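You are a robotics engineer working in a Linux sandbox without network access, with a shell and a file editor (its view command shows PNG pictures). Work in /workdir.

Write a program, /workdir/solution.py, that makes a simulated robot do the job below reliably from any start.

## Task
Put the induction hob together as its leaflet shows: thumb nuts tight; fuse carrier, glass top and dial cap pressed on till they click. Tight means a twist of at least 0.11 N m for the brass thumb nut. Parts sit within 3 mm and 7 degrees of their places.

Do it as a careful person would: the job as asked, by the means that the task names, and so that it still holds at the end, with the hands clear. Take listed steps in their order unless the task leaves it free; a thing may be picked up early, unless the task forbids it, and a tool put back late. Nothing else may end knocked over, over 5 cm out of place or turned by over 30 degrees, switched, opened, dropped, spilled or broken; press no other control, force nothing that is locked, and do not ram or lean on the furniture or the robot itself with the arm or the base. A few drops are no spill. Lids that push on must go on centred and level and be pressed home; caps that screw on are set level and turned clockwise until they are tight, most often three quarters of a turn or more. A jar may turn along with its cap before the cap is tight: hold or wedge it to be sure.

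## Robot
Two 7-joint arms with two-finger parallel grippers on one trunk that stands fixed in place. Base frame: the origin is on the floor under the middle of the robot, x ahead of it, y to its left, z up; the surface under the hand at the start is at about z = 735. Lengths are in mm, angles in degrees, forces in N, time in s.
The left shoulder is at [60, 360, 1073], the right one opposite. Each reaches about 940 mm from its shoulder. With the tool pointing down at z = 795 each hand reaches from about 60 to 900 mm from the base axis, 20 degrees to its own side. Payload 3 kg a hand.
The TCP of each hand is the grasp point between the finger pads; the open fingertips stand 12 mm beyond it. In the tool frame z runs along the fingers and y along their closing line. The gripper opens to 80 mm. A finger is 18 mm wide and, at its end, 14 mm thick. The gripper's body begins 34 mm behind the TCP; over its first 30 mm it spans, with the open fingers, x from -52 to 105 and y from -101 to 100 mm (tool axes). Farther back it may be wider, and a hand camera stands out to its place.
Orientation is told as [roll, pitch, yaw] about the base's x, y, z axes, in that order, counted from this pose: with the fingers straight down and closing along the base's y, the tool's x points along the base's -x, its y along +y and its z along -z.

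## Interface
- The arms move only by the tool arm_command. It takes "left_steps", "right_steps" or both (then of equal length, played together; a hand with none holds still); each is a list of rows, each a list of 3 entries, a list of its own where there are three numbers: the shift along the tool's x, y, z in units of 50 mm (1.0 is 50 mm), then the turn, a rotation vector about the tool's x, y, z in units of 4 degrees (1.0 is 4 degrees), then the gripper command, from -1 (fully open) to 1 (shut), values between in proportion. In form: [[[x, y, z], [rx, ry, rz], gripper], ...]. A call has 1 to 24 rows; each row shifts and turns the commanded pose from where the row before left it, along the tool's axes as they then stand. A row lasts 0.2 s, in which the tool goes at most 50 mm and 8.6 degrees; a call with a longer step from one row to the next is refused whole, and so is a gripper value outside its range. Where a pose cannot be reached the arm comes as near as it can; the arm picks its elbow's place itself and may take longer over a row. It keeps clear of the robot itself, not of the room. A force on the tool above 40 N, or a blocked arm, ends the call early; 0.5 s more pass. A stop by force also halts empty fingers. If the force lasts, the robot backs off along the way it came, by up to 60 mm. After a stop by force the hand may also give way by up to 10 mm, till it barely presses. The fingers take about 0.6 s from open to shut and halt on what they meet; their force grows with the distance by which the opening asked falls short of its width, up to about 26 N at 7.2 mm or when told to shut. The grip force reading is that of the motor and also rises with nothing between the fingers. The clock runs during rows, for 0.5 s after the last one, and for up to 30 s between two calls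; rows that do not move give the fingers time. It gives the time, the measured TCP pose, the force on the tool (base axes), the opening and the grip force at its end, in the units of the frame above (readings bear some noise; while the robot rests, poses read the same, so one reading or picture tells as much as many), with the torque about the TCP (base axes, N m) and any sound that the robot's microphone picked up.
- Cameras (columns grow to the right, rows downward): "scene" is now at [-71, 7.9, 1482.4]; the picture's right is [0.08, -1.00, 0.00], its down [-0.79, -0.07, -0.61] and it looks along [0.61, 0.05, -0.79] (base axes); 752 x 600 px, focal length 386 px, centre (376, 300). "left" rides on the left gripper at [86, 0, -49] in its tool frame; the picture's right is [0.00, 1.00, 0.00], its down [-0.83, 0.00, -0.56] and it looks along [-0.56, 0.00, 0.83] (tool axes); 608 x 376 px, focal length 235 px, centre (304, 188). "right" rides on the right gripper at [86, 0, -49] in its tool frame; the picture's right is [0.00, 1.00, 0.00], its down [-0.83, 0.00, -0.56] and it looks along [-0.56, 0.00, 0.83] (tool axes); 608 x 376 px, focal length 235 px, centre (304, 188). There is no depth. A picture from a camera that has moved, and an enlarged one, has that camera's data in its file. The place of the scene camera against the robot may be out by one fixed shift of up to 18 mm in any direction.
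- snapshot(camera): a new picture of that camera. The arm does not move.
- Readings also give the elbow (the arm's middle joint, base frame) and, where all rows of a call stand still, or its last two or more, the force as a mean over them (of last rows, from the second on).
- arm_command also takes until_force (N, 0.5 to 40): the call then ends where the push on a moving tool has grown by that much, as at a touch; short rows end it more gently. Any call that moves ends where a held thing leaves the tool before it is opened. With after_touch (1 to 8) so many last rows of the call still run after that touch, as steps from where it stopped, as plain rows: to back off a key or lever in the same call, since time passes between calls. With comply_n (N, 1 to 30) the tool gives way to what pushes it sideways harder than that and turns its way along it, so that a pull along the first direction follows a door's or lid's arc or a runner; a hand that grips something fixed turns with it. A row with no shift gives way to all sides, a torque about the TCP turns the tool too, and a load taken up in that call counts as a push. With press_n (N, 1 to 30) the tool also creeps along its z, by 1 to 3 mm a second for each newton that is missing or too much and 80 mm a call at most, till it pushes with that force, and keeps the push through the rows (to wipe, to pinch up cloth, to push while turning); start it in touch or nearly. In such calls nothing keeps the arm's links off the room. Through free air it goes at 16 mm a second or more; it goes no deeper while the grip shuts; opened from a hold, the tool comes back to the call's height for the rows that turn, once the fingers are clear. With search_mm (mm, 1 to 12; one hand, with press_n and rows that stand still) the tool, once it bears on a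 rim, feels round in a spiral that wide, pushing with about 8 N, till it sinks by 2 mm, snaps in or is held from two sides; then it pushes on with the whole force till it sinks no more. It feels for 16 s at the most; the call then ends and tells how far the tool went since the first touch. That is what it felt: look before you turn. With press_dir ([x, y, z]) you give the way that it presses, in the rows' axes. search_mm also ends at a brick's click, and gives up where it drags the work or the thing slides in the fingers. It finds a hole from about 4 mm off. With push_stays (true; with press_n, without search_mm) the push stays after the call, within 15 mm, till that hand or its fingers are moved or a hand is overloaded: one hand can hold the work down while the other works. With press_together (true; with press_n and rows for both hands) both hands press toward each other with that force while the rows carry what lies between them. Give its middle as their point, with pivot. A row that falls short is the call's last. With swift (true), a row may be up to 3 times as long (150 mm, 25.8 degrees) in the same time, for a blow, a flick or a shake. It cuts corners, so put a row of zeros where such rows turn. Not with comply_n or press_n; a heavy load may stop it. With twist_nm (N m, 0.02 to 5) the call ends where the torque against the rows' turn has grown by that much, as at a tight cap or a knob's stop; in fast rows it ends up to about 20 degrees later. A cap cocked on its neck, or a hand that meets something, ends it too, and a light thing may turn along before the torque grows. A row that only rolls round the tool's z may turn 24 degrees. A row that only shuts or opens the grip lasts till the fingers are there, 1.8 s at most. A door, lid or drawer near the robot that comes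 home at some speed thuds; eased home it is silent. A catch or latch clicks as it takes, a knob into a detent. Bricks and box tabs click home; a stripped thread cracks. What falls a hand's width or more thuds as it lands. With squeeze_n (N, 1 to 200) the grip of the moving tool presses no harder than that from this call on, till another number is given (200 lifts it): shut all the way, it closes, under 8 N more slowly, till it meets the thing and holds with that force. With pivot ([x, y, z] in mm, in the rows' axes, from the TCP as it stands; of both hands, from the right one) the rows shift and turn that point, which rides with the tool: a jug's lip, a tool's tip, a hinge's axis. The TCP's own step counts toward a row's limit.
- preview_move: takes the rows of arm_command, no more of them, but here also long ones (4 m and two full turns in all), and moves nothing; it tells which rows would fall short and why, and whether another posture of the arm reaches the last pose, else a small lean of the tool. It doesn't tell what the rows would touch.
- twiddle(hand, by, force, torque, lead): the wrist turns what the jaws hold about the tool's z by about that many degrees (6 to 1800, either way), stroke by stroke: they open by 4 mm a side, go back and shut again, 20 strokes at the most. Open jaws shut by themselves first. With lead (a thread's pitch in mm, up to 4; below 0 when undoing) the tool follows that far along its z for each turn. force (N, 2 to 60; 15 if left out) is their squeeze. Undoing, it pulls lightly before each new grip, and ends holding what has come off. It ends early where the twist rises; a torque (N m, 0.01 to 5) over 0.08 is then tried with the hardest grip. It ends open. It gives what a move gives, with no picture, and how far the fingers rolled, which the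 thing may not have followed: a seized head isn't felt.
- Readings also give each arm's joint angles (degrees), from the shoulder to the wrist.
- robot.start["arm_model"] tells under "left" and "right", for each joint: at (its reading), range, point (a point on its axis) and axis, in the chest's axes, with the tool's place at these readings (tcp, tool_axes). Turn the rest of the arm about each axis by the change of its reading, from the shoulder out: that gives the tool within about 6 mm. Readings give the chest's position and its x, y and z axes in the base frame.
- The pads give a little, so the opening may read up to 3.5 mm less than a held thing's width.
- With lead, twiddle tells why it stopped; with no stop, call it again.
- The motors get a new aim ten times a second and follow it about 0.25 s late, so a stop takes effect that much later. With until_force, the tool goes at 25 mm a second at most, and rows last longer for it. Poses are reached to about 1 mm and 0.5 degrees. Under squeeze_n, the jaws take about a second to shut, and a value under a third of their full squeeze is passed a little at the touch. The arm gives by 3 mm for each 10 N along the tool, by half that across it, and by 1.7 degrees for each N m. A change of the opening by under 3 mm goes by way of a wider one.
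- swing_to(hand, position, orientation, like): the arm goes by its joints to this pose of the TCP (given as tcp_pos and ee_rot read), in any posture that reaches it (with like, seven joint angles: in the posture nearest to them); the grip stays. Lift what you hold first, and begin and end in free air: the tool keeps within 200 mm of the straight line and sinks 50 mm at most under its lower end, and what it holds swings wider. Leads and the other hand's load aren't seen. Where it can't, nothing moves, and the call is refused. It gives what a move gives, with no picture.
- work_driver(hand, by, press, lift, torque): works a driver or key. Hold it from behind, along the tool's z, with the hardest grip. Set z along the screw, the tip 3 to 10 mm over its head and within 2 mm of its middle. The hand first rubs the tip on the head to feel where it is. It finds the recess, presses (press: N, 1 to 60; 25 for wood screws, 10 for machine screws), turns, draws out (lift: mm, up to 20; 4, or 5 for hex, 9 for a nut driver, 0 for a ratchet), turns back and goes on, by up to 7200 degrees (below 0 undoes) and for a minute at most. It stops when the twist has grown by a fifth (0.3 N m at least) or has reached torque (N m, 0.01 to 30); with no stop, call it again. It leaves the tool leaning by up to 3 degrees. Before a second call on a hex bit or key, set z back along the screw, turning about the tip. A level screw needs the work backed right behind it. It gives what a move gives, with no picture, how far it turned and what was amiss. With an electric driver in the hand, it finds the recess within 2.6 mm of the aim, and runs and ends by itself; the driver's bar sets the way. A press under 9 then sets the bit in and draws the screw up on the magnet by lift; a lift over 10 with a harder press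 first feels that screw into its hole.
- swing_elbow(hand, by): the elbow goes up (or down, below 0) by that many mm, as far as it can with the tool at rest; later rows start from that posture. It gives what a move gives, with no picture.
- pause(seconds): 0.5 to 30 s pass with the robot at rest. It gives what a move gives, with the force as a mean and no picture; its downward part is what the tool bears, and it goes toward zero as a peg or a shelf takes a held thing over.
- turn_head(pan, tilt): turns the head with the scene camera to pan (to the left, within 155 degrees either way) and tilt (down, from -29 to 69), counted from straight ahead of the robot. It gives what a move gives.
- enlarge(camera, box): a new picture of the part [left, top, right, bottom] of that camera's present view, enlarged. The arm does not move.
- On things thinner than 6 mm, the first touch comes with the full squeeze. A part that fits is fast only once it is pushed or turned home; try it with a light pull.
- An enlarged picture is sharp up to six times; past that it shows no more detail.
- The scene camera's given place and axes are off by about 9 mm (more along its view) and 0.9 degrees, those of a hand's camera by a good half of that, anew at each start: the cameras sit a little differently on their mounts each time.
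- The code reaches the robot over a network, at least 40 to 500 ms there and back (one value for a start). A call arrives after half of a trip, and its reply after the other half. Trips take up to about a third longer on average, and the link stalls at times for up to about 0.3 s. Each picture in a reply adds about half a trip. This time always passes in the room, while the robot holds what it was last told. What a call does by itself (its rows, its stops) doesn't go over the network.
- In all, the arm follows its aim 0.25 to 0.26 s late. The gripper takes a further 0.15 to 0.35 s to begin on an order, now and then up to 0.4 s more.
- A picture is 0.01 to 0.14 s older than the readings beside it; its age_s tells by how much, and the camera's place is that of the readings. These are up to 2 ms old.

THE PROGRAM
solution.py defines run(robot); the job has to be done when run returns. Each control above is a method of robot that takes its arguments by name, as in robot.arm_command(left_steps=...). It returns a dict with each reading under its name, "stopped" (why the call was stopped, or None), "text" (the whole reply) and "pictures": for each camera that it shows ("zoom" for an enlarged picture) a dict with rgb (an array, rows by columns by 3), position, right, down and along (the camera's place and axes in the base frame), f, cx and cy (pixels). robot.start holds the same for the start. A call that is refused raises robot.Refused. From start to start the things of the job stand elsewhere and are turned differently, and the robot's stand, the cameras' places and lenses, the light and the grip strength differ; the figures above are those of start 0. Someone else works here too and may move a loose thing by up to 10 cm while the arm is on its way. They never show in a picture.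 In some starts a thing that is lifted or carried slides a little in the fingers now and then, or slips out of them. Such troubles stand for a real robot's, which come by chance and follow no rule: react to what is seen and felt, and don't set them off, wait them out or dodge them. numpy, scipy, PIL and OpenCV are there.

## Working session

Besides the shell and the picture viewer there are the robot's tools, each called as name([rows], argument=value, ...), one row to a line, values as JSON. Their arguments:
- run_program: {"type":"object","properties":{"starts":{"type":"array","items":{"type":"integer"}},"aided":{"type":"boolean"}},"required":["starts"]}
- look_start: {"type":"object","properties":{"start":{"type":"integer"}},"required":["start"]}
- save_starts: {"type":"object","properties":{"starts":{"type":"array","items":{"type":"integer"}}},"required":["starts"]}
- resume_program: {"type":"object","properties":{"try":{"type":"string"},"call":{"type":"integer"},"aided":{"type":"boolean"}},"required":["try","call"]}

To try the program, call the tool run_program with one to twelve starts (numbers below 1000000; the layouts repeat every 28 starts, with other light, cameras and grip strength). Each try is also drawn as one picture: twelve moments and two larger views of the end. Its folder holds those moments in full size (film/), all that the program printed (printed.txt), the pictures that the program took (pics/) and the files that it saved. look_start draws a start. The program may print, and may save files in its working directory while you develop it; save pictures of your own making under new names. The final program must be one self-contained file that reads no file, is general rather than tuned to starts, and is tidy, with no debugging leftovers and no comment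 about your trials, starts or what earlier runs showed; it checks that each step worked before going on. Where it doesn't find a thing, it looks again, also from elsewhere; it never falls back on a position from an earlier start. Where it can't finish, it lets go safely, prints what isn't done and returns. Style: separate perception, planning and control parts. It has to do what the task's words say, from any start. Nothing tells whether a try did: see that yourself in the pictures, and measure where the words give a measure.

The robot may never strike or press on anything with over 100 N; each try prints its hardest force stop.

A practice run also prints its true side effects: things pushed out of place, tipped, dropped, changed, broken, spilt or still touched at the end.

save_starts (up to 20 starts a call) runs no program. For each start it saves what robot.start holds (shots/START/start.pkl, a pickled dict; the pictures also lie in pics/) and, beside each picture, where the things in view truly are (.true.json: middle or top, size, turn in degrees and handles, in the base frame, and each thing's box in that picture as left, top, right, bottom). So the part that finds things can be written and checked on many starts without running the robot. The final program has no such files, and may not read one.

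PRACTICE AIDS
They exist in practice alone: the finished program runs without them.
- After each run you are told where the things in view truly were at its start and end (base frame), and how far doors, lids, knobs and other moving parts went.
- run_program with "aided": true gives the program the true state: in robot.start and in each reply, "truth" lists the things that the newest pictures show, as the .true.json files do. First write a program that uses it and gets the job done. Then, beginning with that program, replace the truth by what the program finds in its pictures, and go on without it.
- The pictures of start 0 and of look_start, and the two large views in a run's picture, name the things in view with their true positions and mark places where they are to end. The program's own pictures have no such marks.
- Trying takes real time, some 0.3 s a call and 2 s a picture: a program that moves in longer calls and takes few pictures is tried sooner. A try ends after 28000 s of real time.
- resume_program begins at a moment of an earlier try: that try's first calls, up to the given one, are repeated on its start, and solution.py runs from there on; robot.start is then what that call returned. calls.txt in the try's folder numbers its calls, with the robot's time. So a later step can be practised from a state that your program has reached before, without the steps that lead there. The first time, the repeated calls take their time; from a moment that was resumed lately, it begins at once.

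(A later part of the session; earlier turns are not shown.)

```bash
cd /workdir; cat src/f_reach.py src/g_relief.py src/h_plan.py
```

```text
# ======================================================================================
# Planning: what the arms reach and what the hands would touch
# ======================================================================================

CAMERA_IN_TOOL = pose_of((85.8, 0, -48.7), turn("y", -34.2) @ turn("z", 90))


@dataclass
class Posture:
    """An arm's joint angles for one pose of its tool, and how far they are from being strained."""
    joints: np.ndarray
    elbow: np.ndarray
    wrist: np.ndarray
    slack: float
    strain: float


class Reach:
    """Inverse kinematics of one arm, for postures with the elbow up."""
    UPPER, FORE, OFFSET, WRIST_SIDE, WRIST_BACK = 316.0, 384.0, 82.5, 88.0, 207.0

    def __init__(self, side, model, chest):
        self.sign = 1 if side == "right" else -1
        self.shoulder = np.add(chest, model["point"][0])
        self.limits = np.array(model["range"], float)
        self.barred = []  # poses that the arm has turned out not to reach

    def span(self, point):
        return float(np.linalg.norm((np.asarray(point) - self.shoulder)[:2]))

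    def polar(self, tool, joints):
        """A pose as span, bearing, height, lean and twist: the terms in which the arm moves smoothly."""
        outward = bearing(tool[:3, 3] - self.shoulder)
        lean = lean_of(tool)
        about = outward - self.sign * joints[6]
        twist = about + wrap(yaw_of(lean.T @ tool[:3, :3] @ TOOL_DOWN) - about)
        tip = turn("z", -outward) @ to_rotvec(lean)
        return np.array([self.span(tool[:3, 3]), outward, tool[2, 3], tip[0], tip[1], twist])

    def from_polar(self, polar):
        span, outward, z, *tip, twist = polar
        lean = from_rotvec(turn("z", outward) @ [*tip, 0])
        return pose_of((*(self.shoulder + span * heading(outward))[:2], z), lean @ turn("z", twist) @ TOOL_DOWN)

    def arc(self, start, start_joints, goal, goal_joints, level=False):
        """Poses round the shoulder, turning the way that the last joint allows; if level, a load does not tip."""
        a, b = self.polar(start, start_joints), self.polar(goal, goal_joints)
        count = int(max(distance(start, goal) / 42, (abs(b[5] - a[5]) + np.degrees(np.linalg.norm((b - a)[3:5]))) / 8))
        shares = np.linspace(0, 1, count + 2)[1:]
        poses = [self.from_polar(a + share * (b - a)) for share in shares]
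        if level:
            twist = b[5] - a[5] + wrap(yaw_of(goal[:3, :3] @ start[:3, :3].T) - b[5] + a[5])
            poses = [pose_of(pose[:3, 3], turn("z", share * twist) @ start[:3, :3]) for pose, share in zip(poses, shares)]
        return poses

    def solve(self, tool):
        """The least strained posture that reaches the pose, or None."""
        def dot(a, b):
            return (a * b).sum(-1)

        def swept(a, b, axis):
            return np.degrees(np.arctan2(dot(np.cross(a, b), axis), dot(a, b)))

        x, y, z = tool[:3, :3].T
        outward = tool[:3, 3] - self.shoulder
        roll = np.degrees(np.arctan2(outward @ y, -outward @ x)) + np.tile(np.arange(-120, 121, 6.0), 2)
        side = -np.outer(np.cos(np.radians(roll)), x) + np.outer(np.sin(np.radians(roll)), y)
        wrist = tool[:3, 3] - self.WRIST_BACK * z - self.WRIST_SIDE * side
        length = np.linalg.norm(self.shoulder - wrist, axis=1)
        home = (self.shoulder - wrist) / length[:, None]
        upper, fore = np.hypot(self.UPPER, self.OFFSET), np.hypot(self.FORE, self.OFFSET)
        kink_upper, kink_fore = np.arctan2(self.OFFSET, self.UPPER), np.arctan2(self.OFFSET, self.FORE)
        at_wrist = np.arccos(np.clip((length ** 2 + fore ** 2 - upper ** 2) / (2 * length * fore), -1, 1))
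        at_elbow = np.arccos(np.clip((upper ** 2 + fore ** 2 - length ** 2) / (2 * upper * fore), -1, 1))
        share = np.cos(at_wrist + kink_fore) / np.maximum(np.hypot(dot(home, side), home @ z), 1e-6)
        branch = np.repeat([1, -1], len(roll) // 2)
        bend = np.arctan2(-home @ z, -dot(home, side)) + branch * np.arccos(np.clip(share, -1, 1))
        back = -np.cos(bend)[:, None] * side - np.sin(bend)[:, None] * z
        hinge = unit(np.cross(home, back))
        elbow = wrist + fore * (np.cos(at_wrist)[:, None] * home + np.sin(at_wrist)[:, None] * np.cross(hinge, home))
        chord = unit(elbow - self.shoulder)
        arm = np.cos(kink_upper) * chord - np.sin(kink_upper) * np.cross(hinge, chord)
        ahead = np.where(dot(arm[:, :2], -home[:, :2]) >= 0, 1.0, -1.0)
        pan = np.arctan2(ahead * arm[:, 1], ahead * arm[:, 0])
        pitch_axis = np.stack([-np.sin(pan), np.cos(pan), 0 * pan], 1)
        joints = np.stack([
            self.sign * np.degrees(pan), ahead * np.degrees(np.arccos(arm[:, 2])),
            self.sign * swept(pitch_axis, hinge, arm), np.degrees(np.pi - at_elbow + kink_upper + kink_fore),
            self.sign * swept(hinge, np.cross(side, z), -back), wrap(90 - np.degrees(bend) - 70) + 70,
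            wrap(self.sign * roll - self.limits[6].mean()) + self.limits[6].mean()], 1)
        slack = np.minimum(joints - self.limits[:, 0], self.limits[:, 1] - joints).min(1)
        slack = np.minimum(slack, upper + fore - length)
        lifted = unit(elbow - wrist - dot(elbow - wrist, home)[:, None] * home)[:, 2]
        level = np.linalg.norm(home[:, :2], axis=1)
        swivel = np.degrees(np.arccos(np.clip(lifted / np.maximum(level, 0.3), -1, 1)))
        good = (np.abs(share) <= 1) & (slack > 0) & (swivel < 55) & (np.abs(joints[:, 4]) < 100)
        if not good.any():
            return None
        strain = np.where(good, swivel / 60 + np.abs(joints[:, 4]) / 200 + 3 * np.exp(-slack / 8), np.inf)
        best = strain.argmin()
        return Posture(joints[best], elbow[best], wrist[best], float(slack[best]), float(strain[best]))


def lean_of(tool):
    """The least rotation that takes a tool pointing straight down to this tool's direction."""
    axis = np.cross(-UP, tool[:3, 2])
    return from_rotvec(unit(axis) * np.arctan2(np.linalg.norm(axis), -tool[2, 2]))



class Relief:
    """A height map of the table and all that stands on it, with copies grown by the safety margins.

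    What lies round the table is not known: the hands stay high there, and never pass its far edge.
    Cover is the height up to which things not yet seen may stand on it.
    """
    MARGINS = (1, 3, 6, 14)
    OVERHANG = 160

    def __init__(self, table, bodies, cover=0.0):
        self.table, self.bodies = table, list(bodies)
        half = table.half + self.OVERHANG + 20
        self.to_cells = pose_of((*half, 0)) @ inverse(table.pose)
        self.tenths = np.full(np.int32(2 * half), 20000, np.int16)
        self._fill(table.outline(200, far=-5), table.z + max(cover, 110))
        self._fill(table.outline(self.OVERHANG, far=-5), table.z + cover)
        for top, points in sorted((prism for body in bodies for prism in self._prisms(body)), key=lambda p: p[0]):
            self._fill(points, top)
        self._grown = {0: self.tenths}

    @staticmethod
    def _prisms(body):
        for solid in body.shape.bulk:
            corners = apply(body.pose, solid.corners)
            if np.ptp(corners[:, 2]) < 60 or solid.round:
                yield corners[:, 2].max(), corners
            else:
                points = body.cloud
                yield from ((z + 8, points[points[:, 2] > z - 8]) for z in np.arange(corners[:, 2].min(), corners[:, 2].max(), 8))

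    def _fill(self, points, top):
        fill(self.tenths, apply(self.to_cells, points)[:, 1::-1], round(10 * (top - self.table.z)))

    def height(self, points, margin):
        if margin not in self._grown:
            kernel = cv2.getStructuringElement(cv2.MORPH_ELLIPSE if margin < 8 else cv2.MORPH_RECT, (2 * margin + 1,) * 2)
            self._grown[margin] = cv2.dilate(self.tenths, kernel)
        cells = np.clip(np.round(apply(self.to_cells, points)[..., :2]).astype(int), 0, np.subtract(self.tenths.shape, 1))
        return self.table.z + self._grown[margin][cells[..., 0], cells[..., 1]] / 10

    def headroom(self, points, margin):
        return float((points[:, 2] - self.height(points, margin)).min())

    def room(self, points, below=0.5):
        """The widest margin that the points keep to all sides; 0 where they would touch."""
        kept = 0
        for margin in self.MARGINS:
            if self.headroom(points, margin) < below:
                break
            kept = margin
        return kept


def arm_points(tool, posture):
    """Points on the underside of the wrist and the forearm."""
    flange = apply(tool, (0, 0, -150))
    centres = np.vstack([flange, np.linspace(apply(tool, (0, 0, -207)), posture.wrist, 2),
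                         np.linspace(posture.wrist, posture.elbow, 6)[1:]])
    ball = np.array([heading(a) * np.cos(dip) - np.sin(dip) * UP for a in range(0, 360, 30) for dip in (0, 0.8)] + [-UP])
    return (centres[:, None] + 62 * ball).reshape(-1, 3)


@dataclass
class Stance:
    """A hand at a pose that it reaches without touching anything, and what that costs in risk."""
    tool: np.ndarray
    posture: Posture
    cost: float


def stance(reach, tool, opening, relief):
    """Judges a pose of a hand; None where it is not possible."""
    if reach.span(tool[:3, 3]) > 915 or any(distance(tool, bar) < 50 and angle_between(tool, bar) < 25 for bar in reach.barred):
        return None
    room = relief.room(apply(tool, hand_points(round(opening))))
    posture = reach.solve(tool) if room else None
    if posture is None or posture.slack < 2 or relief.headroom(arm_points(tool, posture), 14) < 0:
        return None
    return Stance(tool, posture, posture.strain + 2.0 / room)


def arms_apart(one, other):
    lines = [np.vstack([np.linspace(s.tool[:3, 3], s.posture.wrist, 4), np.linspace(s.posture.wrist, s.posture.elbow, 6)])
             for s in (one, other)]
    return np.linalg.norm(lines[0][:, None] - lines[1], axis=-1).min() > 190


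CRADLE_OPENING = 50


def cradle(corner, rotation, height):
    """The tool's pose, in the glass's frame, at which its open pads straddle a corner down to that height."""
    half = SHAPES["glass"].high
    pads = sorted((np.array(list(itertools.product((-9, 9), (side * CRADLE_OPENING / 2,), (-6.5, 11.5)))) @ rotation.T
                   for side in (1, -1)), key=lambda pad: -corner[0] * pad[:, 0].mean())
    x, y = (corner[k] * (half[k] - (corner[k] * pads[k][:, k]).min()) for k in (0, 1))
    tips = [pads[k][(corner[k] * pads[k][:, k] + 0.01 * pads[k][:, 2]).argmin(), 2] for k in (0, 1)]
    return pose_of((x, y, height - np.mean(tips)), rotation)


def plan_cradles(reaches, poses, relief):
    """The cheapest two grips, at opposite corners, that hold the glass at all the poses: (cost, grips) or None."""
    def options(reach, corner):
        corners = [apply(pose, np.multiply(corner + (0,), SHAPES["glass"].high)) for pose in poses]
        farthest = int(np.argmax([reach.span(point) for point in corners]))
        outward = bearing(corners[farthest] - reach.shoulder) - yaw_of(poses[farthest])
        inward = bearing(corner) + 180
        found = []
        ways = (outward, outward + wrap(inward - outward) / 2)
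        for height, camera, lean, towards in itertools.product((10.5, 19), (0, 180), (0, 9, 18, 27), ways):
            cost = lean / 25 + camera / 120 + (height - 10.5) / 10
            if any(option[0] < cost + 0.4 for option in found):
                continue
            off = np.radians(towards - inward)
            if (lean == 0 and towards != outward) or lean * abs(np.sin(off)) > 15 or lean * np.cos(off) < -7:
                continue
            tipped = turn("z", towards) @ turn("y", -lean) @ turn("z", -towards)
            grip = cradle(corner, tipped @ turn("z", inward + camera) @ TOOL_DOWN, height)
            stances = []
            for pose in poses:
                stances.append(stance(reach, shifted(pose @ grip, -6 * pose[:3, :3] @ heading(inward)), CRADLE_OPENING, relief))
                if stances[-1] is None or reach.solve(pose @ grip) is None:
                    break
            else:
                if np.ptp([s.posture.joints[6] for s in stances]) < 170:
                    found.append((max(s.cost for s in stances) + cost, grip, stances))
        return min(found, key=lambda option: option[0], default=None)

    plans = []
    for corner in itertools.product((1, -1), repeat=2):
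        left = options(reaches[0], corner)
        right = left and options(reaches[1], (-corner[0], -corner[1]))
        if right and all(map(arms_apart, left[2], right[2])):
            plans.append((left[0] + right[0], (left[1], right[1])))
    return min(plans, key=lambda plan: plan[0], default=None)


@dataclass(eq=False)
class Grip:
    """A tool pose in the frame of the thing that it holds.

    A thin thing may be met askew: the fingers turn it into line as they shut.
    """
    tool: np.ndarray
    handle: Handle
    lean: float
    skew: float
    cost: float

    @property
    def entry(self):
        """The tool's pose before the fingers shut."""
        middle = pose_of((self.handle.x, self.handle.y, 0))
        return middle @ flat_pose(0, 0, 0, self.skew) @ inverse(middle) @ self.tool

    def opening(self, margin, skewed=True):
        skew = np.radians(abs(self.skew) * skewed)
        return min(80.0, self.handle.width / np.cos(skew) + 28 * np.tan(skew) + 2 * margin)


PAD = np.array([(x, 0, z) for x in spaced(-9, 9, 1) for z in spaced(-6.5, 11.7, 1)])


@functools.lru_cache(maxsize=None)
def grips_of(kind):
    """All grips on a thing's handles, with the tool leaning about its closing line; the best first."""
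    found = []
    for rank, handle in enumerate(HANDLES[kind]):
        bearings = range(0, 360, 30) if handle.closing is None else (handle.closing, handle.closing + 180)
        skews = (0, 22, -22, 44, -44) if handle.width < 5 and kind != "base" else (0,)
        for closing, lean, skew in itertools.product(bearings, (0, 10, -10, 19, -19, 28, -28, 38, 47), skews):
            rotation = turn("z", closing - 90) @ turn("y", lean) @ TOOL_DOWN
            pad = PAD @ rotation.T
            height = handle.tips - pad[:, 2].min() + 0.5
            middle = pad[pad[:, 2] + height < handle.top].mean(0)
            cost = 0.25 * rank + abs(lean) / (30 if handle.closing is not None else 18) + abs(skew) / 15
            grip = Grip(pose_of((handle.x - middle[0], handle.y - middle[1], height), rotation), handle, lean, skew, cost)
            if SHAPES[kind].gap(apply(grip.entry, hand_points(round(grip.opening(2))))).min() > 0:
                found.append(grip)
    return sorted(found, key=lambda grip: grip.cost)


def holds_of(reaches, kind, lean=90):
    """Each arm with each grip on a thing, the best grips first."""
    return [(reach, grip) for grip in grips_of(kind) if abs(grip.lean) <= lean for reach in reaches]


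def taking(reach, grip, pose, relief):
    """The cost of taking a thing, and the opening to come with; None where it is not possible."""
    for margin, cost in ((6, 0), (3, 0.4)):
        found = stance(reach, pose @ grip.entry, grip.opening(margin), relief)
        if found:
            return found.cost + cost, grip.opening(margin)
    return None


def setting(reach, grip, goals, relief):
    """The cost of setting a thing down at the easiest of the goals, and that goal; None where it is not possible."""
    options = []
    for goal in goals:
        found = stance(reach, raised(goal, grip.handle.short) @ grip.tool, grip.opening(2, False), relief)
        if found:
            middle, eye = apply(goal, (grip.handle.x, grip.handle.y, grip.handle.tips)), apply(found.tool, CAMERA_IN_TOOL[:3, 3])
            blind = relief.headroom(np.linspace(middle, eye + 20 * UP, 60)[5:], 1) < 0
            options.append((found.cost + 0.8 * blind, goal))
    return min(options, key=lambda option: option[0], default=None)


def can_take(holds, pose, relief):
    return any(taking(reach, grip, pose, relief) for reach, grip in holds)


@dataclass
class Carry:
    """One hand takes a thing with one grip and sets it down at a goal."""
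    reach: Reach
    grip: Grip
    goal: np.ndarray
    cost: float


def plan_carry(holds, pose, goals, relief, later=None):
    """The cheapest carry from a pose (None for a thing in hand) to one of the goals; later is the relief there."""
    best = None
    for reach, grip in holds:
        if best and grip.cost + 0.4 > best.cost:
            break
        taken = (0.0,) if pose is None else taking(reach, grip, pose, relief)
        there = taken and setting(reach, grip, goals, later or relief)
        if there and (best is None or grip.cost + taken[0] + there[0] < best.cost):
            best = Carry(reach, grip, there[1], grip.cost + taken[0] + there[0])
    return best


def onward(holds, goals, relief):
    """The best of the holds with which a thing can be set down at one of the goals."""
    return list(itertools.islice((hold for hold in holds if setting(*hold, goals, relief)), 30))


def slides():
    """Ways in which a load may have slid between the pads."""
    return [pose_of((x, 0, z), turn("y", tilt)) for x, z, tilt in
            ((0, 0, 0), (0, 5, 0), (0, 0, 12), (0, 0, -12), (5, 2, 0), (-5, 2, 0), (0, 4, 25), (0, 4, -25))]


def misses():
    """Offsets with which to try a seat, should the part not go in where it was seen."""
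    return [0 * UP] * 2 + [size * heading(angle + 45 * ring) for ring, size in enumerate((0.7, 1.3)) for angle in range(0, 360, 90)]


def plan_press(reaches, body, relief, present=None):
    """An arm and a pose at which its shut fingers touch the top of a thing; None if there is none."""
    handle = HANDLES[body.kind][0]
    point, options = apply(body.pose, (handle.x, handle.y, handle.top)), []
    for reach, roll, lean in itertools.product(reaches, range(0, 360, 30), (0, 12, 24)):
        outward = bearing(point - reach.shoulder)
        rotation = turn("z", outward) @ turn("y", -lean) @ turn("z", yaw_of(body.pose) + roll - outward) @ TOOL_DOWN
        tips = np.array(list(itertools.product((-9, 9), (-14, 14), (11.7,)))) @ rotation.T
        tool = pose_of(point - tips[tips[:, 2] < tips[:, 2].min() + 1].mean(0), rotation)
        found = stance(reach, raised(tool, 3), 0, relief)
        if found:
            away = 0 if present is None else distance(tool, present) / 200 + angle_between(tool, present) / 200
            options.append((found.cost + lean / 10 + away, reach, tool))
    return min(options, key=lambda option: option[0])[1:] if options else None


def free_poses(shape, relief, yaws, price):
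    """Poses on the table at which a shape has room, with unlike ones first by their price and their room."""
    table = relief.table
    spots = table.grid(12, 20)
    clear = cv2.distanceTransform(np.uint8(relief.tenths <= 0), cv2.DIST_L2, 5)
    hull = shape.hull[ConvexHull(shape.hull[:, :2]).vertices] * (1, 1, 0)
    rim = np.linspace(hull, np.roll(hull, 1, 0), 1 + 48 // len(hull), endpoint=False).reshape(-1, 3)
    foot = np.vstack([rim, 0.8 * rim, 0.6 * rim, 0.35 * rim[::2], 0 * rim[:1]])
    rooms = []
    for yaw in yaws:
        points = spots[:, None] + foot @ turn("z", yaw).T
        cells = np.clip(np.round(apply(relief.to_cells, points)[..., :2]).astype(int), 0, np.subtract(clear.shape, 1))
        rooms.append(np.minimum(clear[cells[..., 0], cells[..., 1]], 2 * table.inset(points)).min(1))
    rooms = np.array(rooms)
    costs = np.where(rooms > 8, 30 / np.maximum(rooms, 1) + price(spots), np.inf)
    given = [[] for _ in yaws]
    for row, column in zip(*np.unravel_index(np.argsort(costs, axis=None), costs.shape)):
        if costs[row, column] == np.inf:
            return
        if all(np.linalg.norm(spots[column] - other) > 35 for other in given[row]):
            given[row].append(spots[column])
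            yield flat_pose(*spots[column], yaws[row])


def spans_of(reaches, spots):
    return np.array([np.linalg.norm((spots - reach.shoulder)[:, :2], axis=1) for reach in reaches])


def plan_staging(kind, holds, pose, relief, later, onward):
    """A carry to a free place on the table from where one of the onward holds can take the thing."""
    if pose is not None:
        holds = list(itertools.islice((hold for hold in holds if taking(*hold, pose, relief)), 10))

    def price(spots):
        spans = [spans_of({reach for reach, _ in group}, spots).min(0) for group in (holds, onward)]
        return sum(np.maximum(np.abs(span - 560) - 140, 0) / 60 for span in spans)

    period, carries = SYMMETRY.get(kind, 360), []
    poses = free_poses(SHAPES[kind], later, range(0, 360, 30 if period else 90), price) if holds and onward else ()
    for count, goal in enumerate(itertools.islice(poses, 400)):
        carry = plan_carry(holds, pose, [goal], relief, later)
        after = carry and plan_carry(onward, goal, [goal], later)
        if after:
            carries.append((carry.cost + after.cost + count / 60, carry))
        if len(carries) > 7:
            break
    return min(carries, key=lambda item: item[0], default=(0, None))[1]


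def hub_holds(reaches):
    """Holds on the base by its coil's hub, closing along the line on which its weight is off centre."""
    seat = next(seat for seat in LEAFLET if seat.kind == "coil")
    return [(reach, Grip(seat.pose @ grip.tool, grip.handle, grip.lean, 0, grip.cost))
            for reach, grip in holds_of(reaches, "coil", 19) if abs(grip.tool[0, 1]) > 0.8]


def plan_stand(reaches, holds, base, glass, relief):
    """A carry of the base to a free place on the table where the glass and the cap can be put on."""
    holds = [hold for hold in holds if base is None or taking(*hold, base, relief)]
    seats = {seat.kind: seat for seat in LEAFLET}
    caps = holds_of(reaches, "cap", 0)[:2]

    def price(spots):
        spans = spans_of(reaches, spots)
        return (np.maximum(spans - 600, 0).sum(0) / 60 + np.maximum(420 - spans, 0).sum(0) / 40
                + np.linalg.norm((spots - glass[:3, 3])[:, :2], axis=1) / 300)

    plans = []
    yaws = yaw_of(glass) + np.array([0, -15, 15, -30, 30, -45, 45, -65, 65, -90, 90])
    for count, goal in enumerate(itertools.islice(free_poses(SHAPES["glass"], relief, yaws, price), 150)):
        on_top = goal @ seats["glass"].pose
        carry = plan_carry(holds, base, [goal], relief)
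        cap = carry and plan_carry(caps, None, seats["cap"].poses(goal @ seats["key board"].pose), relief)
        cradles = cap and plan_cradles(reaches, [glass, on_top], relief)
        if cradles:
            plans.append((carry.cost + cradles[0] + count / 40 + abs(wrap(yaw_of(goal) - yaw_of(glass))) / 60, carry))
        if len(plans) > 5:
            break
    return min(plans, key=lambda plan: plan[0], default=(0, None))[1]


def glass_on_rest(rest, shift, relief):
    """The pose of the glass when it is set down that far along its rest; one end may come to lie on the base."""
    half, bars = SHAPES["glass"].high, SHAPES["rest"].high
    corners = np.array([(1, 1, 0), (1, -1, 0), (-1, -1, 0), (-1, 1, 0)]) * (half - 1)
    rim = np.linspace(corners, np.roll(corners, 1, 0), 200).reshape(-1, 3)
    hinge = rest @ pose_of((-np.sign(shift) * bars[0], 0, bars[2]))
    for tilt in np.arange(0, 6, 0.2):
        pose = hinge @ pose_of(rotation=turn("y", -np.sign(shift) * tilt)) @ inverse(hinge) @ rest @ pose_of((shift, 0, bars[2]))
        if relief.headroom(apply(pose, rim), 0) > -0.8:
            return pose
    return None


def plan_view(reach, point, far, relief, present, facing=None, slant=0.0, lowest=0.0):
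    """A stance from which the hand's camera, about that far away, has the point in the middle of its view."""
    outward, options = bearing(point - reach.shoulder), []
    for back, roll, lean in itertools.product((0, 14, 28, 42), range(0, 360, 30), (14, 24, 34)):
        sight = turn("z", outward) @ turn("y", -back)
        rotation = sight @ turn("z", roll) @ turn("y", lean) @ TOOL_DOWN
        tool = pose_of(point + far * sight[:, 2] - rotation @ CAMERA_IN_TOOL[:3, 3], rotation)
        turned = abs(wrap(roll - facing)) / 25 if facing is not None else angle_between(tool, present) / 150
        options.append((abs(back - slant) / 12 + (34 - lean) / 40 + turned, raised(tool, max(0.0, lowest - tool[2, 3]))))
    best = None
    for cost, tool in sorted(options, key=lambda option: option[0]):
        if best and cost > best.cost:
            break
        eye = apply(tool, CAMERA_IN_TOOL[:3, 3])
        if relief.headroom(apply(tool, hand_points(80)), 14) < 25:
            continue
        found = stance(reach, tool, 80, relief)
        if found and found.posture.slack > 6:
            found.cost += cost + 3 * any(b.hides(point[None], eye)[0] for b in relief.bodies if b.shape.radius > 150)
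            best = found if best is None or found.cost < best.cost else best
    return best


def plan_route(reach, start, joints, goal, points, relief, level=False):
    """Up, round the shoulder and down again, as low as the points that ride with the tool allow.

    Gives the poses, the posture over the goal, and whether the arm can follow the poses between.
    """
    floors = [relief.headroom(apply(pose, points), 14) for pose in (start, goal)]
    if distance(start, goal) < 60 and angle_between(start, goal) < 20 and min(floors) > 8:
        return [goal], reach.solve(goal), True
    for height in np.arange(min(start[2, 3], goal[2, 3]), relief.table.z + 460, 12):
        first, last = (raised(pose, max(0.0, height - pose[2, 3])) for pose in (start, goal))
        posture = reach.solve(last) if min(relief.headroom(apply(p, points), 14) for p in (first, last)) > 14 else None
        if posture is None:
            continue
        arc = reach.arc(first, joints, last, posture.joints, level)
        if all(relief.headroom(apply(pose, points), 14) > 14 for pose in arc):
            postures = [(pose, reach.solve(pose)) for pose in arc[::2]]
            if all(relief.headroom(arm_points(*pair), 14) > 0 for pair in postures if pair[1]):
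                return [first, *arc, goal], posture, all(pair[1] for pair in postures)
    return None
```

```bash
cd /workdir; cat src/l_look.py src/n_pair.py
```

```text
# ======================================================================================
# Control: looking with the hands' cameras
# ======================================================================================

class Crew:
    """The two hands and what they know. One hand works at a time, while the other waits aside."""
    TABLE_HEIGHT, TALLEST = 735.0, 280.0

    def __init__(self, robot):
        self.link = Link(robot)
        self.hands = [Hand(self.link, side) for side in ("left", "right")]
        self.reaches = [hand.reach for hand in self.hands]
        self.scene = Scene(find_table([Picture(robot.start["pictures"]["scene"], Mount())], self.TABLE_HEIGHT))
        self.scene.bodies += [Body("column", pose_of(reach.shoulder - 360 * UP)) for reach in self.reaches]
        self.surveyed = False
        self._relief = None, None

    def relief(self, *without):
        bodies = self.scene.without(*without, *(hand.load for hand in self.hands if hand.load))
        state = [self.surveyed, self.scene.table, *(np.round(b.pose[:3] * (100, 100, 100, 2)).tobytes() for b in bodies)]
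        if state != self._relief[0]:
            self._relief = state, Relief(self.scene.table, bodies, 0 if self.surveyed else self.TALLEST)
        return self._relief[1]

    def park(self, hand):
        sign = hand.reach.sign
        aside = hand.reach.from_polar((550, -12 * sign, self.TABLE_HEIGHT + 600, 0, 0, 33 * sign))
        if distance(hand.tool, aside) > 40:
            hand.asked = 80.0
            hand.travel(aside, self.relief())
            if abs(hand.reading("joint angles")[2]) > 80:
                with contextlib.suppress(Trouble):
                    hand.swing(aside, hand.reach.solve(aside), self.relief())

    def use(self, reach):
        """The hand of that arm, once the other one is out of its way."""
        for hand in self.hands:
            if hand.reach is not reach:
                self.park(hand)
        return self.hands[self.reaches.index(reach)]

    def view(self, point, far, hands=None, **options):
        """Brings the hand that can do it best to look at a point; None if neither can."""
        for _ in range(3):
            plans = [(plan_view(hand.reach, point, far, self.relief(), hand.tool, **options), hand) for hand in hands or self.hands]
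            plans = [(plan.cost + hand.reach.span(point) / 400, plan.tool, hand) for plan, hand in plans if plan]
            if not plans:
                break
            _, tool, hand = min(plans, key=lambda plan: plan[0])
            self.use(hand.reach).asked = 80.0
            try:
                hand.travel(tool, self.relief())
                return hand
            except Trouble:
                hand.reach.barred.append(tool)
        return None


class Finder:
    """Looks for the things that are missing or have been moved."""

    def __init__(self, crew):
        self.crew, self.scene = crew, crew.scene

    def overview(self, **options):
        """Pictures of the whole table from high above."""
        crew, points, pictures = self.crew, [], []
        for point in self.scene.table.grid(330):
            reach = min(crew.reaches, key=lambda arm: arm.span(point))
            point = point - max(0.0, reach.span(point) - 800) * unit((point - reach.shoulder) * (1, 1, 0))
            if all(np.linalg.norm(point - other) > 130 for _, other in points):
                points.append((crew.reaches.index(reach), point))
        for side, point in sorted(points, key=lambda item: (item[0], item[1][0])):
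            hand = crew.view(point, 400, [crew.hands[side]], **options)
            if hand:
                pictures.append(hand.snapshot())
        return pictures

    def search(self, pictures):
        """Adds the missing parts that the pictures show, with a close look at the small and the doubtful ones."""
        scene = self.scene
        evidences = [Evidence(picture, scene.table) for picture in pictures]
        merits = recognise(scene.missing(), evidences, scene.bodies, scene.floor, least=0.2)
        sure = [body for body in merits if merits[body] > 0.55 and body.shape.radius > 35]
        scene.bodies += sure
        spots = [body.centre for body in merits if body not in sure]
        spots += [apply(body.pose, (x, 0, 10)) for body in scene.bodies if body.kind == "rack" for x in (-50, 50)]
        inspected = []
        for spot in (spots + odd_spots(evidences, scene.table, scene.bodies))[:22]:
            if scene.missing() and not scene.explains(spot) and all(np.linalg.norm(spot - other) > 25 for other in inspected):
                inspected.append(spot)
                scene.bodies += self.inspect(spot, scene.missing(), scene.bodies)

    def inspect(self, spot, kinds, known, far=190, about=60):
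        """The things of these kinds that a close look at a spot shows."""
        hand = self.crew.view(spot, far)
        if hand is None:
            return []
        picture = hand.pictures(spot[None], about)[-1]
        found = recognise(kinds, [Evidence(picture, self.scene.table)], known, self.scene.floor, least=0.35)
        return [body for body in found if picture.shows(body.cloud).mean() > 0.6]

    def confirm(self, body, pictures):
        """Fits a thing at rest anew, before it is touched."""
        scene = self.scene
        starts = [body.pose @ change for change in lookalikes(body.kind)]
        if not scene.refit(body, pictures, scene.belief(body), (6, 3, 1.5, 0.7, 0.4), 0.58, starts):
            raise Lost(body)

    def find_again(self, body, near):
        """Looks for a thing in ever wider circles."""
        scene = self.scene
        scene.parents.pop(body, None)
        known, large = scene.without(body), body.shape.radius > 100
        near = np.array([*near[:2], scene.floor(None if large else near) + 10])
        looks = [(near, 340 if large else 240, 200)] + [(near + 85 * heading(a), 300 if large else 210, 110) for a in (45, 135, 225, 315)]
        for spot, far, about in looks:
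            found = self.inspect(spot, [body.kind], known, far, about)
            if found:
                return scene.move(body, found[0].pose)
        evidences = [Evidence(picture, scene.table) for picture in self.overview()]
        likely = [other.centre for other in recognise([body.kind], evidences, known, scene.floor, least=0.2)]
        for spot in (likely + odd_spots(evidences, scene.table, known))[:10]:
            found = self.inspect(spot, [body.kind], known, 190 + body.shape.radius, 60 + body.shape.radius)
            if found:
                return scene.move(body, found[0].pose)
        raise Trouble(f"the {body.kind} is not to be found")


class Survey:
    """Finds the table and everything on it, and calibrates the hands' cameras on the way."""

    def __init__(self, crew):
        self.crew, self.pictures = crew, []

    def run(self):
        crew, scene = self.crew, self.crew.scene
        for hand in crew.hands:
            picture = hand.snapshot()
            calibrate_on_fingers(hand.enlarge(picture, picture.screens[0].cloud))
        self.pictures = Finder(crew).overview(lowest=scene.table.z + crew.TALLEST + 45)
        scene.table = find_table(self.pictures, scene.table.z, scene.table)
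        evidences = [Evidence(picture, scene.table) for picture in self.pictures]
        for kind, height in (("glass", SHAPES["rest"].high[2]), ("base", 0)):
            found = recognise([kind], evidences, scene.bodies, lambda _: scene.table.z + height, least=0.15)
            if not found:
                raise Trouble(f"the {kind} is not to be seen")
            scene.bodies += found
        for evidence in evidences:
            evidence.explain(scene.bodies)
        leaflet = find_leaflet(evidences, scene.table)
        if leaflet:
            fit({leaflet: LYING}, self.pictures, scene.bodies, (6, 3, 1.5))
            scene.bodies.append(leaflet)
        crew.surveyed = True
        self.calibrate()
        scene.bodies.append(Body("rest", raised(scene.first("glass").pose, -SHAPES["rest"].high[2])))
        scene.bodies += recognise(["coil", "main board", "key board", "rack"], evidences, scene.bodies, scene.floor)
        Finder(crew).search(self.pictures[:len(evidences)])

    def calibrate(self):
        """Each hand looks at the glass from several sides; that fixes its camera's mount and the table's height."""
        crew, scene = self.crew, self.crew.scene
        glass, base = scene.first("glass"), scene.first("base")
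        for hand in crew.hands:
            for facing, far, along, slant in ((90, 290, 0, 14), (0, 200, 60, 0), (0, 270, 0, 42), (-90, 290, -60, 28), (-150, 220, 0, 0)):
                if crew.view(apply(glass.pose, (along, 0, 30)), far, [hand], facing=-hand.reach.sign * facing, slant=slant):
                    self.pictures.append(hand.snapshot())
        calibrate_on_glass(glass, base, self.pictures, scene.bodies, [hand.mount for hand in crew.hands])
        scene.table.pose[2, 3] = glass.pose[2, 3] - SHAPES["rest"].high[2]


class Pair:
    """Both hands, carrying the glass between them by two of its corners."""
    SQUEEZE = 22.0
    GIVE = 0.15  # mm for each newton

    def __init__(self, crew, finder):
        self.crew, self.scene, self.finder = crew, crew.scene, finder
        self.hands, self.link = crew.hands, crew.link
        self.glass, self.grips = crew.scene.first("glass"), None

    @property
    def squeeze(self):
        left, right = self.hands
        line = unit((right.tool[:3, 3] - left.tool[:3, 3]) * (1, 1, 0))
        return float((right.reading("force") - left.reading("force")) @ line / 2)

    @property
    def push(self):
        """The downward push of both hands together; below zero while they bear a weight."""
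        return float(sum(hand.reading("force")[2] for hand in self.hands))

    def move(self, goals, step=25.0, count=1, **options):
        count = max(count, *(len(hand.rows([goal], step)) for hand, goal in zip(self.hands, goals)))
        rows = {f"{hand.side}_steps": hand.rows([goal], step, count) for hand, goal in zip(self.hands, goals)}
        return self.link.call("arm_command", **rows, **options)

    @staticmethod
    def spread(tools, by):
        line = unit((tools[1][:3, 3] - tools[0][:3, 3]) * (1, 1, 0))
        return shifted(tools[0], -by * line), shifted(tools[1], by * line)

    def pictures(self):
        return [hand.snapshot() for hand in self.hands]

    def take(self, goals):
        """Straddles two corners of the glass, so that it can be carried to the goals, and presses them together."""
        crew, glass = self.crew, self.glass
        plan = plan_cradles(crew.reaches, [glass.pose, *goals], crew.relief(glass))
        if plan is None:
            raise Trouble("the hands can't hold the glass on its way")
        for hand in self.hands:
            crew.park(hand)
        for hand, tool in zip(self.hands, self.spread([glass.pose @ grip for grip in plan[1]], 6)):
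            hand.asked = CRADLE_OPENING
            hand.travel(raised(tool, 70), crew.relief())
        self.finder.confirm(glass, self.pictures())
        wide = self.spread([glass.pose @ grip for grip in plan[1]], 6)
        self.move([raised(tool, 32) for tool in wide])
        if self.move(wide, step=4, until_force=8)["stopped"]:
            raise Trouble("the fingers met something beside the glass")
        self.move([hand.tool for hand in self.hands], count=9, press_n=self.SQUEEZE, press_together=True)
        self.grips = [inverse(glass.pose) @ hand.tool for hand in self.hands]
        if self.squeeze < self.SQUEEZE / 2:
            raise Trouble("the hands did not close on the glass")

    def carry(self, pose, step=20.0):
        """Carries the glass in a straight line, leg by leg; the gap between the hands is trimmed to keep the squeeze."""
        start = self.glass.pose
        legs = int(max(distance(start, pose) / 40, angle_between(start, pose) / 8)) + 1
        for leg in range(1, legs + 1):
            self.glass.pose = blend(start, pose, leg / legs)
            goals = [self.glass.pose @ grip for grip in self.grips]
            gap = distance(*(hand.tool for hand in self.hands)) + 2 * self.GIVE * (self.squeeze - self.SQUEEZE)
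            reply = self.move(self.spread(goals, (gap - distance(*goals)) / 2), step)
            if self.squeeze < 5:
                raise Lost(self.glass)
            if reply["stopped"] or fell_short(reply):
                raise Trouble("the hands were stopped with the glass")

    def see_glass(self, pictures):
        """Finds how the glass sits between the hands."""
        if self.scene.refit(self.glass, pictures, Belief((3, 3, 2, 1.5, 1.5, 1)), (4, 2, 1, 0.5)):
            self.grips = [inverse(self.glass.pose) @ hand.tool for hand in self.hands]

    def bring(self, goal):
        """Lifts the glass over what is in its way and holds it above the goal."""
        glass, relief = self.glass, self.crew.relief(self.glass)
        under = np.vstack([glass.shape.skin * (1, 1, 0)] + [apply(grip, hand_points(CRADLE_OPENING)[::3]) for grip in self.grips])
        way = [blend(glass.pose, goal, share) for share in np.linspace(0, 1, 12)]
        height = max(pose[2, 3] - relief.headroom(apply(pose, under), 6) for pose in way) + 12
        height = max(height, glass.pose[2, 3] + 12, goal[2, 3] + 12)
        self.carry(raised(glass.pose, 10), 4)
        self.see_glass(self.pictures())
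        self.carry(raised(glass.pose, height - glass.pose[2, 3]), 10)
        self.carry(raised(goal, height - goal[2, 3]))

    def lower(self, goal, begin, force):
        """Lowers the glass from that height over the goal till the hands push with that force, or it clicks."""
        for height in np.arange(begin, -8, -1.5):
            self.carry(raised(goal, height), 3)
            if self.push > force or self.link.clicked():
                return

    def release(self):
        if self.grips:
            self.grips = None
            self.move(self.spread([hand.tool for hand in self.hands], 10), step=4)
        self.move([raised(hand.tool, 70) for hand in self.hands])

    def lay(self, goal):
        """Lays the glass down on its rest."""
        self.take([goal])
        self.bring(goal)
        self.see_glass(self.pictures())
        self.lower(goal, 3, -2)
        self.release()
        self.glass.pose = goal
        self.finder.confirm(self.glass, self.pictures())

    def put_on(self, seat):
        """Puts the glass on the base and presses it home."""
        base = self.scene.first("base")
        self.take([base.pose @ seat.pose])
        self.bring(base.pose @ seat.pose)
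        for height in (seat.entry + 8, seat.entry + 2):
            self.carry(raised(base.pose @ seat.pose, height), 8)
            pictures = self.pictures()
            self.see_glass(pictures)
            if not self.scene.refit(base, pictures, Belief((3, 3, 0.5, 0.1, 0.1, 1.5))):
                raise Lost(base)
        self.link.sounds.clear()
        self.lower(base.pose @ seat.pose, seat.entry, 22)
        self.release()
```

```bash
cd /workdir; cat src/d_vision.py; sed -n 1,330p src/e_find.py | grep -nE "^(def|class)|^    def" 
```

```text
# ======================================================================================
# Perception: pictures, and the fitting of shapes to their edges
# ======================================================================================

@dataclass(eq=False)
class Body:
    """A thing at a pose."""
    kind: str
    pose: np.ndarray
    shape: Shape = None

    def __post_init__(self):
        self.shape = self.shape or SHAPES[self.kind]

    @property
    def centre(self):
        return apply(self.pose, self.shape.centre)

    @property
    def cloud(self):
        return apply(self.pose, self.shape.cloud)

    def hides(self, points, eye):
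        back = inverse(self.pose)
        way, start = eye - points, self.centre - points
        share = np.clip((start * way).sum(1) / (way * way).sum(1), 0, 1)
        near = np.linalg.norm(start - share[:, None] * way, axis=1) < self.shape.radius
        hidden = np.zeros(len(points), bool)
        if near.any():
            hidden[near] = self.shape.hides(apply(back, points[near]), apply(back, eye))
        return hidden


@dataclass(eq=False)
class Mount:
    """How a camera really sits, against the place that its pictures state, and the table's colour as it sees it."""
    offset: np.ndarray = field(default_factory=lambda: np.eye(4))
    table: np.ndarray = None


class Picture:
    def __init__(self, data, mount, screens=()):
        """Screens are bodies that move with the camera and hide things from it: the fingers."""
        self.rgb = np.ascontiguousarray(data["rgb"])
        axes = Rotation.from_matrix(np.array([data["right"], data["down"], data["along"]]).T).as_matrix()
        self.stated = pose_of(data["position"], axes)
        self.focal, self.middle = data["f"], np.array([data["cx"], data["cy"]]) - 0.5
        self.mount, self.screens = mount, list(screens)
        self._slopes = None

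    @property
    def pose(self):
        return self.stated @ self.mount.offset

    @property
    def eye(self):
        return self.pose[:3, 3]

    def project(self, points):
        local = apply(inverse(self.pose), points)
        return self.middle + self.focal * local[..., :2] / np.maximum(local[..., 2:], 1.0)

    def on_plane(self, pixels, z):
        flat = (np.asarray(pixels, float) - self.middle) / self.focal
        rays = np.concatenate([flat, np.ones_like(flat[..., :1])], -1) @ self.pose[:3, :3].T
        return self.eye + rays * ((z - self.eye[2]) / np.minimum(rays[..., 2:], -1e-3))

    def holds(self, pixels, margin=2):
        size = np.array(self.rgb.shape[1::-1])
        return np.all((pixels > margin) & (pixels < size - 1 - margin), axis=-1)

    def shows(self, points, others=()):
        seen = self.holds(self.project(points))
        for body in itertools.chain(self.screens, others):
            seen[seen] = ~body.hides(points[seen], self.eye)
        return seen

    @property
    def slopes(self):
        """Colour gradients along columns and rows, with the shadows lifted."""
        if self._slopes is None:
            smooth = cv2.GaussianBlur(np.sqrt(self.rgb.astype(np.float32) + 12) * 16, (0, 0), 0.8)
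            self._slopes = [cv2.Scharr(smooth, cv2.CV_32F, dx, 1 - dx, scale=1 / 32) for dx in (1, 0)]
        return self._slopes


def sample(image, pixels, fill=0):
    pixels = pixels.astype(np.float32)
    return cv2.remap(image, pixels[..., 0], pixels[..., 1], cv2.INTER_LINEAR, borderValue=fill)


class EdgeMatch:
    """The visible edge points of a body in one picture, each with the picture's edges across it."""

    def __init__(self, body, picture, others, reach):
        self.body, self.picture = body, picture
        local, tangent, weight, owner = body.shape.outline(apply(inverse(body.pose), picture.eye))
        points = apply(body.pose, local)
        pixels = picture.project(points)
        along = picture.project(apply(body.pose, local + 0.1 * tangent)) - pixels
        self.whole = weight.sum()
        depth = apply(inverse(picture.pose), points)[:, 2]
        scale = np.maximum(depth, 1.0) / picture.focal
        slant = np.linalg.norm(along, axis=1) * scale / 0.1
        seen = picture.shows(points, [b for b in others if b is not body]) & (slant > 0.25)
        self.local, self.pixels, self.scale, self.owner = local[seen], pixels[seen], scale[seen], owner[seen]
        self.weight = weight[seen] * np.minimum(slant[seen], 1.0)
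        self.tangent = unit(along[seen])
        self.normal = self.tangent[:, ::-1] * (1, -1)
        self.offsets, self.strength = self._find(reach) if seen.any() else (np.zeros((0, 1)), np.zeros((0, 1)))

    def _find(self, reach):
        span = int(np.ceil(reach / np.median(self.scale))) + 3
        steps = np.arange(-span, span + 1.0)
        grid = self.pixels[:, None] + steps[:, None] * self.normal[:, None]
        gx, gy = (sum(sample(image, grid + t * self.tangent[:, None]) for t in (-1.5, 0, 1.5)) / 3
                  for image in self.picture.slopes)
        across, along = (np.sqrt(((gx * way[:, :1, None] + gy * way[:, 1:, None]) ** 2).mean(2))
                         for way in (self.normal, self.tangent))
        before, here, after = across[:, :-2], across[:, 1:-1], across[:, 2:]
        peak = (here >= before) & (here > after) & (here > 0.9) & (along[:, 1:-1] < 0.55 * here)
        fine = 0.5 * (before - after) / np.minimum(before - 2 * here + after, -1e-6)
        return steps[1:-1] + np.where(peak, fine, 0), np.where(peak, here / (here + 4.0), 0)

    def misses(self, reach):
        """For each point: how far the likeliest edge is off (mm), and how much that counts."""
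        moved = ((self.picture.project(apply(self.body.pose, self.local)) - self.pixels) * self.normal).sum(1)
        miss = (self.offsets - moved[:, None]) * self.scale[:, None]
        width = np.maximum(0.6 * reach, 0.9 * self.scale)[:, None]
        liking = self.strength * np.exp(-0.5 * (miss / width) ** 2)
        rows, best = np.arange(len(miss)), liking.argmax(1)
        return miss[rows, best], liking[rows, best]

    def jacobians(self):
        """Change of the misses with a small shift and turn of the body, and of the camera."""
        camera = self.picture.pose
        world = apply(self.body.pose, self.local)
        seen = apply(inverse(camera), world)
        by_seen = np.c_[self.normal, -(self.normal * seen[:, :2]).sum(1) / seen[:, 2]]
        by_world = by_seen @ camera[:3, :3].T
        return (np.c_[by_world, np.cross(world - self.body.pose[:3, 3], by_world)],
                -np.c_[by_seen, np.cross(seen, by_seen)])


@dataclass
class Belief:
    """What is known of a pose before the fit: its spread (mm, degrees) along and about given axes."""
    spread: tuple
    axes: np.ndarray = field(default_factory=lambda: np.eye(3))

    @property
    def root(self):
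        spread = np.array(self.spread, float) * np.repeat([1, np.pi / 180], 3)
        return np.kron(np.eye(2), self.axes.T) / spread[:, None]


LYING = Belief((20, 20, 0.05, 0.03, 0.03, 20))
LOOSE = Belief((20, 20, 3, 3, 3, 20))
FIXED = Belief((0.01,) * 6)
MOUNTED = Belief((5, 5, 8, 0.6, 0.6, 0.6))


@dataclass
class Support:
    """How much of a body's outline is in view, and the share of that which the pictures bear out."""
    seen: float
    borne: float


def fit(beliefs, pictures, others=(), reaches=(2.0, 1.0, 0.5, 0.35), mounts=(), mounted=MOUNTED):
    """Moves the bodies (and the given camera mounts) till their edges lie on those of the pictures."""
    bodies = list(beliefs)
    slot = {item: slice(6 * k, 6 * k + 6) for k, item in enumerate([*bodies, *mounts])}
    first = {body: body.pose for body in bodies}
    others = [*bodies, *(b for b in others if b not in beliefs)]
    for reach in reaches:
        matches = [EdgeMatch(b, p, others, 1.5 * reach) for b in bodies for p in pictures]
        for _ in range(4):
            normal, pull = np.zeros((6 * len(slot),) * 2), np.zeros(6 * len(slot))
            for match in matches:
                miss, liking = match.misses(reach)
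                rows = np.zeros((len(miss), len(pull)))
                rows[:, slot[match.body]], by_camera = match.jacobians()
                if match.picture.mount in slot:
                    rows[:, slot[match.picture.mount]] = by_camera
                weight = liking * match.weight / (0.3 ** 2 + match.scale ** 2)
                normal += rows.T @ (rows * weight[:, None])
                pull += rows.T @ (weight * miss)
            for item, at in slot.items():
                now, then, root = ((item.pose, first[item], beliefs[item].root) if item in beliefs
                                   else (item.offset, np.eye(4), mounted.root))
                strayed = np.r_[now[:3, 3] - then[:3, 3], to_rotvec(now[:3, :3] @ then[:3, :3].T)]
                normal[at, at] += root.T @ root
                pull[at] -= root.T @ root @ strayed
                if item in beliefs and SYMMETRY.get(item.kind) == 0:
                    normal[at, at][3:, 3:] += 1e8 * np.outer(now[:3, 2], now[:3, 2])
            step = np.linalg.solve(normal, pull)
            for item, at in slot.items():
                shift, rotation = step[at][:3], from_rotvec(step[at][3:])
                if item in beliefs:
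                    item.pose = pose_of(item.pose[:3, 3] + shift, rotation @ item.pose[:3, :3])
                else:
                    item.offset = item.offset @ pose_of(shift, rotation)
    return {body: support([m for m in matches if m.body is body]) for body in bodies}


def support(matches):
    borne = sum((m.weight * (m.misses(0.7)[1] > 0.14)).sum() for m in matches)
    seen = sum(m.weight.sum() for m in matches)
    return Support(seen / max(sum(m.whole for m in matches), 1e-6), borne / max(seen, 1e-6))


def calibrate_on_fingers(picture):
    """A first estimate of a hand camera's mount, from where it sees the hand's own fingers."""
    fingers, picture.screens = picture.screens, []
    tried = []
    for start in itertools.product((-4, 4), (-4, 4), (-11, 0, 11)):
        picture.mount.offset = pose_of(start)
        result = fit({fingers[0]: FIXED}, [picture], reaches=(5, 2.5, 1), mounts=[picture.mount],
                     mounted=Belief((5, 5, 8, 0.02, 0.02, 0.1)))
        tried.append((result[fingers[0]].borne, picture.mount.offset))
    picture.mount.offset, picture.screens = max(tried, key=lambda item: item[0])[1], fingers


def calibrate_on_glass(glass, base, pictures, others, mounts):
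    """Fits the mounts together with the glass and the base, beginning with the ring, which can't be mistaken.

    Their heights stay as stated unless the pictures clearly say otherwise.
    """
    ring, stated = Body("ring", glass.pose), [glass.pose[2, 3], base.pose[2, 3]]
    fit({ring: Belief((20, 20, 0.02, 0.01, 0.01, 0.01))}, pictures, [], (24, 12, 6, 3), mounts)
    glass.pose = ring.pose
    fit(dict.fromkeys((glass, base), Belief((20, 20, 3, 0.1, 0.1, 5))), pictures, others, (8, 4, 2, 0.8), mounts)
    if abs(glass.pose[2, 3] - stated[0]) < 3:
        for body, z in zip((glass, base), stated):
            body.pose = flat_pose(*body.pose[:2, 3], z, yaw_of(body.pose))
        fit(dict.fromkeys((glass, base), Belief((5, 5, 0.005, 0.01, 0.01, 2))), pictures, others, (2, 1, 0.8), mounts)
8:class Table:
14:    def z(self):
17:    def outline(self, margin=0.0, far=None):
22:    def inset(self, points):
26:    def grid(self, step, inset=0.0):
42:def colours(rgb):
47:def table_colour(picture, within=None):
62:def likeness(colour, tone):
69:def find_table(pictures, z, within=None):
87:def area_of(picture, corners):
97:def fill(image, pixels, value):
101:def paint(image, picture, bodies, corner=(0, 0), shrink=1):
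116:class Evidence:
119:    def __init__(self, picture, table, known=()):
136:    def explain(self, known):
145:    def layer(self, tone, shrink=1):
158:    def size(self, shape, point):
163:    def match(self, bodies, reach):
187:    def spots(self, shape, z):
197:    def clarity(self, points, known):
204:def resting(kind, attitude, spot, yaw):
211:def guesses(kind, evidences, known, floor, attitudes):
232:def yaws(kind, attitude):
239:def distinct(scored, most):
248:def alike(one, other, near, turned):
255:def merit(body, evidences, known):
265:def overlap(one, other):
272:def recognise(wanted, evidences, known, floor, attitudes=attitudes, least=0.3):
290:def find_leaflet(evidences, table):
294:    def probes(out):
300:    def solidity(points):
317:def odd_spots(evidences, table, known, step=3):
```

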